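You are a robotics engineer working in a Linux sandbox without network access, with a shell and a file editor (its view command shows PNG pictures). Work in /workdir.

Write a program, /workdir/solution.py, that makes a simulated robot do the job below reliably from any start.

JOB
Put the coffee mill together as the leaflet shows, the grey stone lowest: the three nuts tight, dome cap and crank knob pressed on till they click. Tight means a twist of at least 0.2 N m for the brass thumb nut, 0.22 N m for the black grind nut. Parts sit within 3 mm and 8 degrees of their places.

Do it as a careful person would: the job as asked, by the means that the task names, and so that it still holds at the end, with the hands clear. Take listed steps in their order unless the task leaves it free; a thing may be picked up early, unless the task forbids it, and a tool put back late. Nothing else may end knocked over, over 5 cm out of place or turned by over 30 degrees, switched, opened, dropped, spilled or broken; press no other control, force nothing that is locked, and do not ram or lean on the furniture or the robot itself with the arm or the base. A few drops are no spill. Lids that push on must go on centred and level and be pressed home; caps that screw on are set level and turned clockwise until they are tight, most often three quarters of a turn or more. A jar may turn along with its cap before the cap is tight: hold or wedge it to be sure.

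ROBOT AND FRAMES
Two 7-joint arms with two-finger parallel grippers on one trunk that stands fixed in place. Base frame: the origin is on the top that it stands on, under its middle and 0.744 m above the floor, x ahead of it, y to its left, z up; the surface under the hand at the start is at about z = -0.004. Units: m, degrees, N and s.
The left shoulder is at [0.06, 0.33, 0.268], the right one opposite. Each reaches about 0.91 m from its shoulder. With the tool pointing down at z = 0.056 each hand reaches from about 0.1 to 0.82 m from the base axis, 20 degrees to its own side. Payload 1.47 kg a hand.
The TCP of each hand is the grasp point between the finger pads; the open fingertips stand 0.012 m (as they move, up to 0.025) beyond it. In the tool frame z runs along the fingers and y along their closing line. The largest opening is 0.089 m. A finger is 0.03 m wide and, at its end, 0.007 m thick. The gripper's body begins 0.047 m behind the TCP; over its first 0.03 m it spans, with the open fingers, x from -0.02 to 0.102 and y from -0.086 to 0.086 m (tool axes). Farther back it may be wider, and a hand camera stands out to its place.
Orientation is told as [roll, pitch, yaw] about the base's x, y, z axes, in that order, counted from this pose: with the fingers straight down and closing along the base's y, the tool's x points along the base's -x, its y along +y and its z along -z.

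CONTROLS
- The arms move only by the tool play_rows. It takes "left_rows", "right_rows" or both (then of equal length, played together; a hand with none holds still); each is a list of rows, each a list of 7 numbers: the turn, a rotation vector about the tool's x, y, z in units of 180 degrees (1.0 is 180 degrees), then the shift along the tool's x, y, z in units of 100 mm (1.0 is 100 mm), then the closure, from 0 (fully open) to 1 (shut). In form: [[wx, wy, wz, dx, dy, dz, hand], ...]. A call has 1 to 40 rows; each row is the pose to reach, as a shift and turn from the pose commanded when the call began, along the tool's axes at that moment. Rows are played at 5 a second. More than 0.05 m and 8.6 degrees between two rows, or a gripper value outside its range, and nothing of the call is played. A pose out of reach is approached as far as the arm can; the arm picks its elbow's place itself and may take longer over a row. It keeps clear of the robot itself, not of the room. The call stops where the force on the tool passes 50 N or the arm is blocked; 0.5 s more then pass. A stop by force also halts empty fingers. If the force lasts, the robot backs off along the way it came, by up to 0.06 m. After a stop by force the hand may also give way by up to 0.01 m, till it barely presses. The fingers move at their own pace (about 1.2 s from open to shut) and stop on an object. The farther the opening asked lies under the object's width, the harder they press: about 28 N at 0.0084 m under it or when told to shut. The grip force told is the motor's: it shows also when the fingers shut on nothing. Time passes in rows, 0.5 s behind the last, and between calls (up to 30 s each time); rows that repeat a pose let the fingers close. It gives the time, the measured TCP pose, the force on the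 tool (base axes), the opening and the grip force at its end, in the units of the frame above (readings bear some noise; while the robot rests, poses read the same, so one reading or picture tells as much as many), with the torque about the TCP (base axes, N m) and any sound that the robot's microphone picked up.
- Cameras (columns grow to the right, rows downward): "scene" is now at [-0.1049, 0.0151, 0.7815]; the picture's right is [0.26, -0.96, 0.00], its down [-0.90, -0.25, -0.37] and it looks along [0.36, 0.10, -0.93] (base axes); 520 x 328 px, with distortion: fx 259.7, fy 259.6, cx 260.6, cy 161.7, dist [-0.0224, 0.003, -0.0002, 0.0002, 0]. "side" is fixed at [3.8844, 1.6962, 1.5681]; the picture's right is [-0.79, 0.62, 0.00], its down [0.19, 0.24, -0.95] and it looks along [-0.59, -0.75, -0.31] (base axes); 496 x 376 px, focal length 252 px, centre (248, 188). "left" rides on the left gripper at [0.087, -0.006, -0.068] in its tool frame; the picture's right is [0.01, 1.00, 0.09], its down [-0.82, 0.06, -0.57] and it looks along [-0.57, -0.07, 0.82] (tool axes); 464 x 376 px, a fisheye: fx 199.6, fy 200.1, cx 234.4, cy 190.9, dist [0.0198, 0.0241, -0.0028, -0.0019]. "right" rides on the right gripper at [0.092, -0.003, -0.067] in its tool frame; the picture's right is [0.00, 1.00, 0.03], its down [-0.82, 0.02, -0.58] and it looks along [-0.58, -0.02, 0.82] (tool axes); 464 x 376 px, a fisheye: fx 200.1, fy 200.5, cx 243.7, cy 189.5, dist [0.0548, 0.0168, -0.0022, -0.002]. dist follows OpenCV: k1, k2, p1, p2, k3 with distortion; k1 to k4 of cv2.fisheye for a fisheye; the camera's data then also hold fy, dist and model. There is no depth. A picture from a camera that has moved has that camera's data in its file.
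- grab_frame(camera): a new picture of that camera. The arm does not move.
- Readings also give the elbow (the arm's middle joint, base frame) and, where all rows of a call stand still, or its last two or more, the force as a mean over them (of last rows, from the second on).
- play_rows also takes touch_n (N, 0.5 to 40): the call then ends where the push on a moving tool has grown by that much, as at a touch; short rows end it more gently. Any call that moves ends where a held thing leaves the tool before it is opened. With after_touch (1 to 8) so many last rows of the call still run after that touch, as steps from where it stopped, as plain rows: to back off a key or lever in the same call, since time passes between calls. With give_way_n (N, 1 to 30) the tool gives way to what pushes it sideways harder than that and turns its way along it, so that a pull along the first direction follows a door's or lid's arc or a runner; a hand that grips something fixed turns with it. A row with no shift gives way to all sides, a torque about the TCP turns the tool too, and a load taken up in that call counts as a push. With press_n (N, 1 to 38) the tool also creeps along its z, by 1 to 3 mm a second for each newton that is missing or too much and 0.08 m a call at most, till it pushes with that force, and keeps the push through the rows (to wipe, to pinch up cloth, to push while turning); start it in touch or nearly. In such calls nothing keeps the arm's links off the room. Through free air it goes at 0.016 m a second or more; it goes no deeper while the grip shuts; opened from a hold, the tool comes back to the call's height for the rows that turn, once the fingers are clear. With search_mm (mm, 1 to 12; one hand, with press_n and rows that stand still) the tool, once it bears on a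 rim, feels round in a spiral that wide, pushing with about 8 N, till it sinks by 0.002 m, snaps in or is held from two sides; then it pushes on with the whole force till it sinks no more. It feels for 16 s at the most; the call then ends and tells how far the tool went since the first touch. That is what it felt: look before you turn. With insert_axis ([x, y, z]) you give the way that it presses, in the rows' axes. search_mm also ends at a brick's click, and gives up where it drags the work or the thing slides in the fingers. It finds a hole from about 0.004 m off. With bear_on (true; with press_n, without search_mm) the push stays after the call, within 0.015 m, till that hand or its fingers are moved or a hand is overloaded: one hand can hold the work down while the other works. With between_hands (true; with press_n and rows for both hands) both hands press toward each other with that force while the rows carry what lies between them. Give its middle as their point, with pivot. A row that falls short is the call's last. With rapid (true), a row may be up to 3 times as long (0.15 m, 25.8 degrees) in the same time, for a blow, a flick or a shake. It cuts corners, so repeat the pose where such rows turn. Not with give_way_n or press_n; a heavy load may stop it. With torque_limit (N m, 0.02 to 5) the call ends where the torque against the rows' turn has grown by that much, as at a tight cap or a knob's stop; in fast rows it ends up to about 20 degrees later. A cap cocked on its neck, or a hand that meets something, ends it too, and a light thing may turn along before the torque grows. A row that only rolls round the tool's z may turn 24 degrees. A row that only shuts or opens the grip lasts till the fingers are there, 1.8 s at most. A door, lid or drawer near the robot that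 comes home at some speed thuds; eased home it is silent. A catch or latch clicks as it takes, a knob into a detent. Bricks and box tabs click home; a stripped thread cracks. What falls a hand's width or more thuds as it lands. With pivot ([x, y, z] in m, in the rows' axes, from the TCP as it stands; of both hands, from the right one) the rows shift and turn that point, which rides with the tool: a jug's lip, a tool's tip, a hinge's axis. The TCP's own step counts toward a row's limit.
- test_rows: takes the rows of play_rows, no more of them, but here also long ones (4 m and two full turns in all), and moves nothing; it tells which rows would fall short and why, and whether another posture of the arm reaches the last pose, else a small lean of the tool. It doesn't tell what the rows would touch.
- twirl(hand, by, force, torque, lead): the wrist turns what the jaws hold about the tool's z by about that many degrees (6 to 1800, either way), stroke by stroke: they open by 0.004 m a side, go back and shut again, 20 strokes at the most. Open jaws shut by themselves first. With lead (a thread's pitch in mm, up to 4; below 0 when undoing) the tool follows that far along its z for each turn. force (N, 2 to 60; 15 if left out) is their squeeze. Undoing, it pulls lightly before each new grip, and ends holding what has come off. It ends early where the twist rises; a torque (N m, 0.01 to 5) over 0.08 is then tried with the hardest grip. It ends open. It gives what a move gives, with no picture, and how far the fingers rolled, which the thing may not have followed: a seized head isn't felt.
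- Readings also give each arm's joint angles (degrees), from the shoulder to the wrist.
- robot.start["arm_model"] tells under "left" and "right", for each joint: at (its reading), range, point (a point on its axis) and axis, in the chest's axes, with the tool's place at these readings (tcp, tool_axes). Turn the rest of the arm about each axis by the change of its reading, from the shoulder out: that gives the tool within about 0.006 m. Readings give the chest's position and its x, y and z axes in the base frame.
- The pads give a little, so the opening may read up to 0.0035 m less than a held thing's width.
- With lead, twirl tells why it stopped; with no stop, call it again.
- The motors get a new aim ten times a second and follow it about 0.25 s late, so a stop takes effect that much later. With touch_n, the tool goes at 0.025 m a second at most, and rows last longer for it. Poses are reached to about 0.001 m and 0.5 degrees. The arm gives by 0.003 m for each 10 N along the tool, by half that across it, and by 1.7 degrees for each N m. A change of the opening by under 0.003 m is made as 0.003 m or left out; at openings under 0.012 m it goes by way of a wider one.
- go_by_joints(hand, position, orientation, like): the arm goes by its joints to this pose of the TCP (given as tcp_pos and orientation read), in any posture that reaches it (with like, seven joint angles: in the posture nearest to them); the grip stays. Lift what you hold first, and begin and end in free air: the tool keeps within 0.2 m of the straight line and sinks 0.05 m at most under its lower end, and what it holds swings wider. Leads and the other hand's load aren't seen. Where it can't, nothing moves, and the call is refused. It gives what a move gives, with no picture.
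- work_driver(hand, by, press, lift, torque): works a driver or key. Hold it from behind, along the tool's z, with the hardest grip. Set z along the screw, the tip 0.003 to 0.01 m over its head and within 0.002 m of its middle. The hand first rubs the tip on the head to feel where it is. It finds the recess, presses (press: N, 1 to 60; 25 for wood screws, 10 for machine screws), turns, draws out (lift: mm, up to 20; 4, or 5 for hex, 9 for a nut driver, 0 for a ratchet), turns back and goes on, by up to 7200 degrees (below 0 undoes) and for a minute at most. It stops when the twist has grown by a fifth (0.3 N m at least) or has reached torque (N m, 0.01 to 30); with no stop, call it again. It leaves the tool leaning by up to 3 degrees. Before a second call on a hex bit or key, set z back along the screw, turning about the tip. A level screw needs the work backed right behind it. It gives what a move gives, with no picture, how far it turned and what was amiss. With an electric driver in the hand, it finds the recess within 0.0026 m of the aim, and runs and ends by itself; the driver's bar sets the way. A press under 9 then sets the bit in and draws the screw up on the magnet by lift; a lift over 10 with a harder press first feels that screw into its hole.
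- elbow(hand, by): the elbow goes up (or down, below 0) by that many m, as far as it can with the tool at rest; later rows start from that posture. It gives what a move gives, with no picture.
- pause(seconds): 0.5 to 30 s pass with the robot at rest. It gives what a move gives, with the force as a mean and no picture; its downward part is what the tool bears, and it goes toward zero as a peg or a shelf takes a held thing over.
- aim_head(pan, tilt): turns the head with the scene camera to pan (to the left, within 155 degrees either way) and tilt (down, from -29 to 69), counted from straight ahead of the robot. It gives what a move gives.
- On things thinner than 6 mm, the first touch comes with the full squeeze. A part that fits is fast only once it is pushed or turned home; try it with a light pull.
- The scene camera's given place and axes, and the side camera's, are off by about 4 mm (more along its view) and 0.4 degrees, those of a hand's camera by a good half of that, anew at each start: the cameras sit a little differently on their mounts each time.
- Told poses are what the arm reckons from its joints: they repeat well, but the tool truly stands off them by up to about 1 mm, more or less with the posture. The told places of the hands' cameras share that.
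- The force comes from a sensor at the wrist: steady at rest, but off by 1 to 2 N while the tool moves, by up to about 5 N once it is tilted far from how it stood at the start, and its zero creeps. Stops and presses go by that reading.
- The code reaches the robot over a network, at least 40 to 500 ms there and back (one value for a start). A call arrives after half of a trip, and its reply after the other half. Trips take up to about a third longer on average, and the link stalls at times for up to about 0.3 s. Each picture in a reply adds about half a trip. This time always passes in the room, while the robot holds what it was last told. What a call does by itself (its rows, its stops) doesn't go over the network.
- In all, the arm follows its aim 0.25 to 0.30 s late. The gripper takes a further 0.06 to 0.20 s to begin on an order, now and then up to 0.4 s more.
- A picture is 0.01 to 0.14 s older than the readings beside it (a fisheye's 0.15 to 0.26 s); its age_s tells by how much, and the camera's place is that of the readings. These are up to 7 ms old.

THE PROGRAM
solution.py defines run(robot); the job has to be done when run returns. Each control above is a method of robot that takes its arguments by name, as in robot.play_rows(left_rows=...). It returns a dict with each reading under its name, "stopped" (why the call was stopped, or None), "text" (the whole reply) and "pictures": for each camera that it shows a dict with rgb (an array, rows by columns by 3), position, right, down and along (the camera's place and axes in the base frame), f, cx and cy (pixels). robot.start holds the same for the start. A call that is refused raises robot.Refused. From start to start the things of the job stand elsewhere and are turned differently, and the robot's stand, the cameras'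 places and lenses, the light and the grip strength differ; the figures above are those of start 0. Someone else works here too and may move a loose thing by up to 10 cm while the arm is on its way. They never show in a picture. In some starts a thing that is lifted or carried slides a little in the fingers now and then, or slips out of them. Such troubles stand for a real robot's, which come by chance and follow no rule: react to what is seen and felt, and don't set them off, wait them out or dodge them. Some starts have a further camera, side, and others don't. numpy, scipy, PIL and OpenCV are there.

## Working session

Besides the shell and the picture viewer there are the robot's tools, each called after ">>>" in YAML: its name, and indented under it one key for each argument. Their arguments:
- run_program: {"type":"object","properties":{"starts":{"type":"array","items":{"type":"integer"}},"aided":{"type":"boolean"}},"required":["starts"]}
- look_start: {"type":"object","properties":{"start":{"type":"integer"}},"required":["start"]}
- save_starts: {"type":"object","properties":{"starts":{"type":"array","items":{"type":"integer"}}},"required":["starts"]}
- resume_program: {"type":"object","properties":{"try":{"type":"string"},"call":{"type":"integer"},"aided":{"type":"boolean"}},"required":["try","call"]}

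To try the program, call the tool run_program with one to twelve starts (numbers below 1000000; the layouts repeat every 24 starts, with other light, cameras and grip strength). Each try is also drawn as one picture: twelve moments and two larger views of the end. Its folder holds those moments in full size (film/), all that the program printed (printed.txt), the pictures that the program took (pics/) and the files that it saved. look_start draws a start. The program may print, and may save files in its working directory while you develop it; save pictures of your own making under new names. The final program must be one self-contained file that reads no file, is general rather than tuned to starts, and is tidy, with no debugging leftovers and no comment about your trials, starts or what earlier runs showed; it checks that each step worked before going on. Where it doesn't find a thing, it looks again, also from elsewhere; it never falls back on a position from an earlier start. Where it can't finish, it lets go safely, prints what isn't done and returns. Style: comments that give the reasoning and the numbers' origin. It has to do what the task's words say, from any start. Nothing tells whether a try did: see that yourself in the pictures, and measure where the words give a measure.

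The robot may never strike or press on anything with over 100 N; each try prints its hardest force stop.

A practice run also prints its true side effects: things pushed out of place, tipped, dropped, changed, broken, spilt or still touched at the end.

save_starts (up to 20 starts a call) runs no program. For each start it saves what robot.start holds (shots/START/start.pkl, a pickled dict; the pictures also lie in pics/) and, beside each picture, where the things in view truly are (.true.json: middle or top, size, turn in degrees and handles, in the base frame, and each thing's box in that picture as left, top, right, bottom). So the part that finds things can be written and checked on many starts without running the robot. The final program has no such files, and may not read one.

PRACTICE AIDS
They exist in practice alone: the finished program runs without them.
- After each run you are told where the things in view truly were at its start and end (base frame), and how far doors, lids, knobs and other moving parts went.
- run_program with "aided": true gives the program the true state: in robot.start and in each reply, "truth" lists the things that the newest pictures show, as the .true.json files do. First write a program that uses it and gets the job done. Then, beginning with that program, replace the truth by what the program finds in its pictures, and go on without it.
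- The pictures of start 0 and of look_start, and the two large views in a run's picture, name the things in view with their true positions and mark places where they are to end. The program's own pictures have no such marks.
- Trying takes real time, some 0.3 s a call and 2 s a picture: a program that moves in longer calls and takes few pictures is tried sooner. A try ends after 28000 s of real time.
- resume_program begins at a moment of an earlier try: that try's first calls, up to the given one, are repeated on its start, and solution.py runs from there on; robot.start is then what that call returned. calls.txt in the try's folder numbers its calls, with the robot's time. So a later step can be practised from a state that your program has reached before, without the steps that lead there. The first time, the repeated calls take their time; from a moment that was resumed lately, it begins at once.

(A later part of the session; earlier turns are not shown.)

```bash
cd /workdir && ls && wc -l src/*.py && cat src/a_geom.py src/b_shape.py
```

```text
__pycache__
dev.py
lib0.py
mount13.pkl
pics
runs
shots
solution.py
src
start0
t1.py
t2.py
t3.py
t4.py
t5.py
t6.py
tab.py
v
   83 src/a_geom.py
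  130 src/b_shape.py
  215 src/c_view.py
  119 src/d_arm.py
   27 src/devlog.py
   92 src/e_parts.py
   96 src/f_scene.py
  762 total
import copy
import itertools
from dataclasses import dataclass, field

import cv2
import numpy as np
from scipy import ndimage
from scipy.spatial import ConvexHull
from scipy.spatial.transform import Rotation

# ----------------------------------------------------------------------------
# Poses: 4 x 4 matrices. Lengths are mm and angles degrees throughout; only the
# class Arm and the class View convert from and to the robot's metres.
# ----------------------------------------------------------------------------

UP = np.array([0.0, 0.0, 1.0])


def shift(x=0.0, y=0.0, z=0.0):
    pose = np.eye(4)
    pose[:3, 3] = x, y, z
    return pose


def turn(x=0.0, y=0.0, z=0.0):
    """The turn by a rotation vector."""
    pose = np.eye(4)
    pose[:3, :3] = cv2.Rodrigues(np.radians([float(x), float(y), float(z)]))[0]
    return pose


def inverse(pose):
    return np.linalg.inv(pose)


def apply(pose, points):
    return np.asarray(points, float) @ pose[:3, :3].T + pose[:3, 3]


def rotation_vector(pose):
    return Rotation.from_matrix(pose[:3, :3]).as_rotvec(degrees=True)


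def norm(vectors):
    return np.linalg.norm(vectors, axis=-1)


def unit(vectors):
    return vectors / (norm(vectors)[..., None] + 1e-12)


def wrap(angle, period=360.0):
    return (angle + period / 2) % period - period / 2


def azimuth(vector):
    return float(np.degrees(np.arctan2(vector[1], vector[0])))


def heading(angle):
    return np.array([np.cos(np.radians(angle)), np.sin(np.radians(angle)), 0.0])


def lean_of(pose):
    """The angle between a pose's z and the vertical."""
    return float(np.degrees(np.arccos(np.clip(pose[2, 2], -1, 1))))


def between(first, last, share):
    step = inverse(first) @ last
    return first @ shift(*step[:3, 3] * share) @ turn(*rotation_vector(step) * share)


def tool_pose(point, side, tilt=0.0):
    """The tool at a point, its camera toward the azimuth `side`. With tilt 0
    the fingers point down; above 0 the hand leans toward its camera."""
    return shift(*point) @ turn(z=side) @ turn(y=tilt) @ turn(x=180)


def side_and_tilt(tool):
    side = azimuth(tool[:3, 1]) + 90
    return side, float(np.degrees(np.arctan2(-tool[:3, 2] @ heading(side), -tool[2, 2])))
from devlog import *  # DEV
from a_geom import *  # DEV

# ----------------------------------------------------------------------------
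# Shapes: unions of convex solids with flat marks (holes, labels) on their faces
# ----------------------------------------------------------------------------


def ring(radius, z, x=0.0, y=0.0):
    """A polygon whose sides' middles lie on the circle."""
    count = int(np.clip(4 * round(radius / 2), 16, 48))
    angles = (np.arange(count) + 0.5) * 2 * np.pi / count
    reach = radius / np.cos(np.pi / count)
    return np.c_[x + reach * np.cos(angles), y + reach * np.sin(angles), np.full(count, z)]


def rectangle(x0, x1, y0, y1, z):
    return np.array([[x0, y0, z], [x1, y0, z], [x1, y1, z], [x0, y1, z]], float)


def square(side, z):
    return rectangle(-side / 2, side / 2, -side / 2, side / 2, z)


def box(x0, x1, y0, y1, z0, z1):
    return np.r_[rectangle(x0, x1, y0, y1, z0), rectangle(x0, x1, y0, y1, z1)]


def lathe(*profile, x=0.0, y=0.0):
    """A convex round solid from (radius, z) pairs."""
    widest = max(radius for radius, _ in profile)
    return np.vstack([ring(widest, 0) * radius / widest + [x, y, z] for radius, z in profile])


def rod(radius, z0, z1, x=0.0, y=0.0):
    return lathe((radius, z0), (radius, z1), x=x, y=y)


class Shape:
    """What a camera can see of a thing: its edges and its coloured surfaces.

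    solids: (corner points, material); marks: (outline, material), the outline
    running anticlockwise seen from outside."""

    CREASE = np.cos(np.radians(35))  # faces that meet more flatly count as one round surface

    def __init__(self, solids, marks=(), spacing=3.0):
        self.spacing = spacing
        self.corners = [np.asarray(points, float) for points, _ in solids]
        self.planes, edges, skin = [], [], []
        for points, (_, material) in zip(self.corners, solids):
            hull = ConvexHull(points)
            self.planes.append(np.unique(hull.equations.round(5), axis=0))
            edges += self._hull_edges(hull)
            skin += self._hull_skin(hull, material)
        for outline, material in marks:
            normal = unit(np.cross(outline[1] - outline[0], outline[2] - outline[1]))
            sides = np.roll(outline, -1, axis=0) - outline
            for start, side in zip(outline, sides):
                edges += self._edge(start, start + side, normal, normal, True)
            inward = unit(np.cross(normal, sides))
            skin = [entry for entry in skin if abs((entry[0] - outline[0]) @ normal) > 0.5
                    or ((entry[0] - outline) * inward).sum(1).min() < -1]
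            if material:
                middle = outline.mean(0)
                skin += [((middle * 2 + corner) / 3, normal, material)
                         for corner in outline[::len(outline) // 4]]
        (self.edge, self.tangent, self.face_a, self.face_b, self.sharp,
         self.length) = map(np.array, zip(*edges))
        self.skin, self.skin_normal, self.material = map(np.array, zip(*skin))
        self.points = np.vstack(self.corners)

    def _edge(self, start, end, face_a, face_b, sharp):
        length = norm(end - start)
        count = max(1, int(round(length / self.spacing)))
        return [(start + (end - start) * (k + 0.5) / count, (end - start) / length,
                 face_a, face_b, sharp, length / count) for k in range(count)]

    def _hull_edges(self, hull):
        edges, normals = [], hull.equations[:, :3]
        for a, corner in itertools.product(range(len(normals)), range(3)):
            b = hull.neighbors[a, corner]
            bend = normals[a] @ normals[b]
            if a < b and bend < 0.9999:
                start, end = hull.points[np.delete(hull.simplices[a], corner)]
                edges += self._edge(start, end, normals[a], normals[b], bend < self.CREASE)
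        return edges

    def _hull_skin(self, hull, material):
        """Points spread evenly over the faces, by a low-discrepancy sequence."""
        a, b, c = hull.points[hull.simplices].transpose(1, 0, 2)
        area = np.cumsum(norm(np.cross(b - a, c - a)) / 2)
        k = np.arange(int(np.clip(area[-1] / self.spacing ** 2, 20, 300))) + 0.5
        face = np.searchsorted(area, k / len(k) * area[-1])
        u, v = np.sqrt(k * 0.7548777 % 1)[:, None], (k * 0.5698403 % 1)[:, None]
        points = a[face] * (1 - u) + u * (b[face] * (1 - v) + c[face] * v)
        return [(point, normal, material) for point, normal in zip(points, hull.equations[face, :3])]

    def scaled(self, factor):
        other = copy.copy(self)
        other.corners = [points * factor for points in self.corners]
        other.planes = [planes * [1, 1, 1, factor] for planes in self.planes]
        for name in ('edge', 'length', 'skin', 'points'):
            setattr(other, name, getattr(self, name) * factor)
        return other

    def hides(self, points, eye, inset=0.2):
        """Which points the shape hides from the eye (all in the shape's frame)."""
        hidden = np.zeros(len(points), bool)
        for planes in self.planes:
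            at_point = points @ planes[:, :3].T + planes[:, 3] + inset
            change = planes[:, :3] @ eye + planes[:, 3] + inset - at_point
            crossing = -at_point / np.where(np.abs(change) < 1e-9, 1e-9, change)
            enter = np.where(change <= -1e-9, crossing, 0).max(1, initial=0)
            hidden |= enter < np.where(change > -1e-9, crossing, 1).min(1, initial=1)
        return hidden

    def edges_seen(self, eye):
        """The indices of the creases and silhouettes that show from the eye."""
        sight = unit(eye - self.edge)
        a, b = (sight * self.face_a).sum(1) > 0, (sight * self.face_b).sum(1) > 0
        index = np.flatnonzero(np.where(self.sharp, a | b, a != b))
        return index[~self.hides(self.edge[index], eye)]

    def skin_seen(self, eye):
        index = np.flatnonzero((unit(eye - self.skin) * self.skin_normal).sum(1) > 0.35)
        return index[~self.hides(self.skin[index], eye)]

    def distance(self, points):
        """A lower bound of the points' distance from the shape; below 0 inside it."""
        return np.min([(points @ p[:, :3].T + p[:, 3]).max(1) for p in self.planes], axis=0)
```

```bash
cd /workdir && cat src/c_view.py src/d_arm.py
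```

```text
from b_shape import *  # DEV

# ----------------------------------------------------------------------------
# Pictures, and fitting shapes to their edges
# ----------------------------------------------------------------------------

FULL_OPENING = 88.8


def fingertip(opening):
    """How far the fingertips stand beyond the TCP. The fingers swing on 55 mm
    links, which gives the stated 12 mm when open and 25 mm at the most."""
    return np.sqrt(55 ** 2 - (opening / 2 - 9) ** 2) - 29.9


def gripper_solids(opening):
    """The palm and the fingers in the tool frame, measured with the other hand's camera."""
    finger = (np.r_[rectangle(-10, 10, 0, 6, 0), rectangle(-16, 16, 0, 13, -12),
                    rectangle(-16, 16, 0, 15, -42)],
              np.r_[rectangle(-15, 15, 4, 15, -35), box(-15, 15, 4, 42, -75, -58)])
    palm = np.r_[rectangle(-20, 20, -48, 48, -46), rectangle(-27, 27, -55, 55, -52),
                 rectangle(-35, 35, -55, 55, -110)]
    return [palm] + [(solid + [0, opening / 2, fingertip(opening)]) * [1, sign, 1]
                     for solid in finger for sign in (1, -1)]


def sample(image, pixels, how=cv2.INTER_LINEAR):
    """The image's values at pixel places of any array shape."""
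    flat = np.clip(pixels.reshape(-1, 2), -9, 9999).astype(np.float32)
    padded = np.zeros((len(flat) // 256 + 1, 256, 2), np.float32)
    padded.reshape(-1, 2)[:len(flat)] = flat
    values = cv2.remap(image, padded, None, how).reshape((-1,) + image.shape[2:])
    return values[:len(flat)].reshape(pixels.shape[:-1] + image.shape[2:])


class View:
    """One picture. That of a hand's camera follows the arm's `mount`, so a later
    calibration of the mount corrects earlier pictures too."""

    def __init__(self, picture, arm=None):
        self.arm = arm
        self.told = np.eye(4)
        axes = np.array([picture['right'], picture['down'], picture['along']], float).T
        self.told[:3, :3] = Rotation.from_matrix(axes).as_matrix()
        self.told[:3, 3] = np.array(picture['position']) * 1000
        self.focal = np.array([picture['f'], picture.get('fy', picture['f'])])
        self.centre = np.array([picture['cx'], picture['cy']])
        self.distortion = np.r_[picture.get('dist', []), np.zeros(5)]
        self.fisheye = picture.get('model') == 'fisheye'
        self.rgb = np.asarray(picture['rgb'], np.uint8)
        self.opening = arm.opening if arm else None
        self._slopes = None
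        self.valid = self._free_pixels()
        if arm:
            self.colour, self.table = self._colours()

    @property
    def tool(self):
        return self.told @ inverse(self.arm.told_mount)

    @property
    def camera(self):
        return self.tool @ self.arm.mount if self.arm else self.told

    def project(self, points):
        """Pixels of points that are given in the camera's frame."""
        across = np.hypot(points[..., 0], points[..., 1]) + 1e-9
        angle = np.arctan2(across, points[..., 2])
        k = self.distortion
        if self.fisheye:
            radius = angle * np.polyval([k[3], k[2], k[1], k[0], 1], angle ** 2)
        else:
            slope = np.tan(np.minimum(angle, 1.1))
            radius = slope * np.polyval([k[4], k[1], k[0], 1], slope ** 2)
        radius = np.where(angle < 1.4, radius, 9.0)
        return points[..., :2] * (radius / across)[..., None] * self.focal + self.centre

    def pixels(self, points):
        """Pixels of points that are given in the base frame."""
        return self.project(apply(inverse(self.camera), points))

    def outline(self, points):
        """The outline in the picture of a convex solid (camera frame)."""
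        share = np.linspace(0, 1, 5)[:, None, None, None]
        dense = (points[:, None] * share + points[None] * (1 - share)).reshape(-1, 3)
        dense = dense[dense[:, 2] > 0.18 * norm(dense)]
        return cv2.convexHull(self.project(dense).round().astype(np.int32)) if len(dense) else None

    def blank(self, mask, points):
        outline = self.outline(points)
        if outline is not None:
            cv2.fillConvexPoly(mask, outline, 0)

    def _free_pixels(self):
        """1 where the picture shows neither the lens's black rim nor the own gripper."""
        valid = np.ones(self.rgb.shape[:2], np.uint8)
        if self.arm:
            rows, columns = np.indices(valid.shape)
            radius = np.hypot(columns - self.centre[0], rows - self.centre[1]).astype(int)
            lit = ndimage.mean(self.rgb.max(2) > 30, radius, np.arange(radius.max()))
            valid[radius > np.flatnonzero(lit > 0.2).max(initial=0) - 3] = 0
            for solid in gripper_solids(self.opening):
                self.blank(valid, apply(inverse(self.arm.mount), solid))
        return cv2.erode(valid, np.ones((5, 5), np.uint8), borderValue=0)

    def _colours(self):
        """Per pixel (ln red/green, ln blue/green, ln brightness), and how much it looks
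        like the blue-green table top. Each picture has its own cast and exposure: the
        gripper's white palm gives the one and the table the other."""
        logs = np.log(cv2.GaussianBlur(self.rgb.astype(np.float32), (0, 0), 0.7) + 10)
        colour = logs @ np.array([[1, -1, 0], [0, -1, 1], [0.4, 0.5, 0.1]], np.float32).T
        palm = np.array([(26, y, z) for y in range(-18, 19, 2) for z in (-56, -58, -60)])
        pixels = self.project(apply(inverse(self.arm.mount), palm))
        pixels[:, 1] = np.minimum(pixels[:, 1], len(colour) - 3)
        colour[..., :2] -= np.median(sample(colour, pixels), axis=0)[:2]
        bluish = (self.valid > 0) & (colour[..., 0] < -0.12) & (colour[..., 1] > colour[..., 0] + 0.04)
        table = np.median(colour[bluish], axis=0) if bluish.sum() > 500 else np.array([-0.4, 0, 4.6])
        colour[..., 2] -= table[2]
        # 1 at the table's own tint and beyond, 0 at grey; other hues and deep shade count less.
        tint = table[:2] / (table[:2] @ table[:2])
        along, aside = colour[..., :2] @ tint, np.abs(colour[..., :2] @ [tint[1], -tint[0]])
        likeness = np.clip((along - 0.3) / 0.35, 0, 1) * np.clip((0.75 - aside) / 0.3, 0, 1)
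        return colour, (likeness * np.clip((colour[..., 2] + 1.5) / 0.4, 0, 1)).astype(np.float32)

    def free(self, pixels):
        return sample(self.valid, pixels, cv2.INTER_NEAREST) > 0

    @property
    def slopes(self):
        """Gradients of brightness and two colour differences, relative to the local
        brightness, so that edges count alike in light and shade."""
        if self._slopes is None:
            mix = np.array([[0.3, 0.55, 0.15], [0.7, -0.7, 0], [0.25, 0.25, -0.5]], np.float32)
            image = cv2.GaussianBlur(self.rgb.astype(np.float32) @ mix.T, (0, 0), 0.6)
            level = (cv2.GaussianBlur(image[..., 0], (0, 0), 6) + 40)[..., None]
            self._slopes = [cv2.Scharr(image, -1, *d) / 32 / level for d in ((1, 0), (0, 1))]
        return self._slopes

    def slope_along(self, pixels, directions, how=cv2.INTER_LINEAR):
        across, down = (sample(slope, pixels, how) for slope in self.slopes)
        return norm(across * directions[..., :1] + down * directions[..., 1:])


@dataclass
class Trace:
    """The edges of a shape that show in one picture."""
    index: np.ndarray
    pixels: np.ndarray
    normals: np.ndarray
    weights: np.ndarray


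def trace(view, shape, to_camera, blockers=()):
    """blockers: (shape, its pose in the camera's frame) of what may stand in front."""
    index = shape.edges_seen(inverse(to_camera)[:3, 3])
    points = apply(to_camera, shape.edge[index])
    pixels = view.project(points)
    keep = view.free(pixels)
    for other, pose in blockers:
        back = inverse(pose)
        keep &= ~other.hides(apply(back, points), back[:3, 3])
    index, points, pixels = index[keep], points[keep], pixels[keep]
    along = view.project(points + shape.tangent[index] @ to_camera[:3, :3].T) - pixels
    # A sample speaks for the pixels along its piece of edge, three at the most.
    weights = np.minimum(norm(along) * shape.length[index], 3) / 3
    return Trace(index, pixels, unit(along)[:, ::-1] * [1, -1], weights)


EDGE_SLOPE = 0.035  # relative slope of an edge that counts half; grain gives about a third of it


def nearest_edges(view, found, reach):
    """For each traced point the offset (pixels) to the best edge within reach, and its strength."""
    steps = np.arange(-reach - 0.5, reach + 0.51, 0.5)
    normals = found.normals[:, None]
    slope = view.slope_along(found.pixels[:, None] + steps[:, None] * normals, normals, cv2.INTER_CUBIC)
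    inner = slope[:, 1:-1]
    peaks = (inner >= slope[:, :-2]) & (inner > slope[:, 2:])
    best = (inner * peaks * np.exp(-(steps[1:-1] / reach) ** 2)).argmax(1)
    rows = np.arange(len(best))
    before, peak, after = (slope[rows, best + k] for k in range(3))
    offset = steps[best + 1] + 0.25 * np.clip((after - before) / (2 * peak - before - after + 1e-9), -1, 1)
    return offset, peaks[rows, best] * peak ** 2 / (peak ** 2 + EDGE_SLOPE ** 2)


def fit(sights, spread, reaches=(4, 3, 2, 1.5, 1.5)):
    """Robust Gauss-Newton fit of parameters that start at 0 with the given prior spread.

    sights(parameters) lists (view, shape, pose in the camera's frame, blockers).
    Returns the parameters and their standard errors."""
    spread = np.asarray(spread, float)
    values = np.zeros(len(spread))
    for reach in reaches:
        normal, gradient = np.diag(spread ** -2), -values / spread ** 2
        nudged = [sights(values + step) for step in np.diag(spread * 0.01)]
        for k, (view, shape, to_camera, blockers) in enumerate(sights(values)):
            found = trace(view, shape, to_camera, blockers)
            if len(found.index) < 4:
                continue
            offset, strength = nearest_edges(view, found, reach)
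            moved = np.array([apply(other[k][2], shape.edge[found.index]) for other in nudged])
            rates = ((view.project(moved) - found.pixels) * found.normals).sum(2).T / (spread * 0.01)
            # Cauchy weights; one edge point is good to about 0.4 pixels.
            weights = found.weights * strength / (1 + (offset / (0.35 * reach)) ** 2) / 0.4 ** 2
            normal = normal + rates.T @ (rates * weights[:, None])
            gradient = gradient + rates.T @ (weights * offset)
        values = values + np.linalg.solve(normal, gradient)
    return values, np.sqrt(np.diag(np.linalg.inv(normal)))


def edge_support(view, found):
    """How well the picture's edges run along the traced ones (-1 to 1), for each of them."""
    across = view.slope_along(found.pixels, found.normals) ** 2
    along = view.slope_along(found.pixels, found.normals[:, ::-1] * [1, -1]) ** 2
    return (across - along) / (across + along + EDGE_SLOPE ** 2)
from c_view import *  # DEV

# ----------------------------------------------------------------------------
# The arms
# ----------------------------------------------------------------------------


class Trouble(Exception):
    """A step did not work out; it may be tried again."""


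class Arm:
    """One arm with its gripper and camera, kept with its elbow up."""

    # From robot.start["arm_model"]: shoulder to elbow and elbow to wrist (each bent
    # away from its joint's axis), the wrist's side offset, and wrist to TCP.
    UPPER_ARM, FOREARM, FOREARM_BEND, WRIST_OFFSET, HAND = 297.7, 351.2, 12.75, 76.0, 247.0
    GIVE_ALONG, GIVE_ACROSS = 0.3, 0.15  # mm for each newton, as stated

    def __init__(self, robot, name):
        self.robot, self.name = robot, name
        self.outward = 1 if name == 'left' else -1
        self.shoulder = np.array([60.0, 330.0 * self.outward, 268.0])
        self.reply = robot.pause(seconds=0.5)
        self.closure = 1.0 if self.reading('grip_force') > 5 else 1 - self.opening / FULL_OPENING
        self.told_mount = inverse(self.tool) @ View(self._picture()).told
        self.mount = self.told_mount.copy()
        self.force_zero = self.reading('wrist_force')
        self.sounds = []

    def reading(self, name):
        return np.array(self.reply[f'{self.name}_{name}'], float)

    @property
    def tool(self):
        roll, pitch, yaw = self.reading('orientation')
        return shift(*self.reading('tcp_pos') * 1000) @ turn(z=yaw) @ turn(y=pitch) @ turn(x=roll) @ turn(y=180)

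    @property
    def opening(self):
        return float(self.reading('opening')) * 1000

    @property
    def force(self):
        return self.reading('wrist_force') - self.force_zero

    def call(self, control, **arguments):
        self.reply = getattr(self.robot, control)(**arguments)
        log_call(self, control, arguments)  # DEV
        return self.reply['stopped']

    def _picture(self):
        return self.robot.grab_frame(camera=self.name)['pictures'][self.name]

    def look(self):
        self.call('pause', seconds=0.5)  # a picture is up to 0.26 s older than its readings
        return log_view(View(self._picture(), self))  # DEV
        return View(self._picture(), self)

    def polar(self, tool):
        """A pose as bearing and distance from the shoulder, height, wrist turn and tilt.
        A straight line in these keeps the wrist inside its range."""
        offset = tool[:3, 3] - self.shoulder
        side, tilt = side_and_tilt(tool)
        return np.array([azimuth(offset), norm(offset[:2]), tool[2, 3], wrap(side - azimuth(offset)), tilt])

    def from_polar(self, bearing, distance, height, twist, tilt):
        point = self.shoulder * [1, 1, 0] + heading(bearing) * distance + UP * height
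        return tool_pose(point, bearing + twist, tilt)

    def posture(self, tool):
        """The elbow and wrist that go with a tool pose, and the last joint's angle;
        None where the arm does not reach the pose with its elbow up."""
        axis = tool[:3, 2]
        hub = tool[:3, 3] - self.HAND * axis - self.shoulder
        ahead = forearm = unit(hub * [1, 1, 0])
        for _ in range(5):  # the wrist's offset lies in the plane of forearm and tool
            offset = unit(forearm - (forearm @ axis) * axis + 0.1 * (ahead - (ahead @ axis) * axis))
            wrist = hub - self.WRIST_OFFSET * offset
            span = norm(wrist)
            if not 150 < span < 638 or wrist @ ahead < 90 or offset @ (ahead + UP / 2) < 0.3:
                return None  # folded up (139 mm), stretched (649 mm) or flipped over
            along = (span ** 2 + self.UPPER_ARM ** 2 - self.FOREARM ** 2) / (2 * span)
            hinge = unit(np.cross(UP, wrist))
            elbow = unit(wrist) * along + np.cross(unit(wrist), hinge) * np.sqrt(self.UPPER_ARM ** 2 - along ** 2)
            forearm = turn(*hinge * self.FOREARM_BEND * -1)[:3, :3] @ unit(wrist - elbow)
        roll = np.degrees(np.arctan2(offset @ tool[:3, 1], offset @ tool[:3, 0]))
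        return elbow + self.shoulder, wrist + self.shoulder, roll

    def reaches(self, tool, spare=0.0):
        """Whether the pose is in reach with that much wrist turn to spare either way."""
        posture = self.posture(tool)
        bearing, _, _, twist, _ = self.polar(tool)
        return posture is not None and max(abs(posture[2]), abs(twist)) < 160 - spare and abs(bearing) < 170

    def play(self, poses, **options):
        """Plays poses as rows; returns why that stopped, or None."""
        for start in range(0, len(poses), 40):
            back = inverse(self.tool)
            rows = [[*rotation_vector(back @ pose) / 180, *(back @ pose)[:3, 3] / 100, self.closure]
                    for pose in poses[start:start + 40]]
            stopped = self.call('play_rows', **{f'{self.name}_rows': np.array(rows).tolist()}, **options)
            if stopped:
                return stopped
        return None

    def line(self, goal, step=30.0, start=None):
        start = self.tool if start is None else start
        change = inverse(start) @ goal
        count = int(max(norm(change[:3, 3]) / step, norm(rotation_vector(change)) / 8)) + 1
        return [between(start, goal, (k + 1) / count) for k in range(count)]

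    def unfold(self, goal):
        """Goes by the joints into the posture with the elbow straight above the arm's line."""
        bearing, _, _, twist, _ = self.polar(goal)
        angles = Rotation.from_matrix((goal @ turn(y=180))[:3, :3]).as_euler('xyz', degrees=True)
        return self.call('go_by_joints', hand=self.name, position=(goal[:3, 3] / 1000).tolist(),
                         orientation=angles.tolist(),
                         like=[-bearing * self.outward, -10, 0, 110, 0, 80, twist * self.outward])
```

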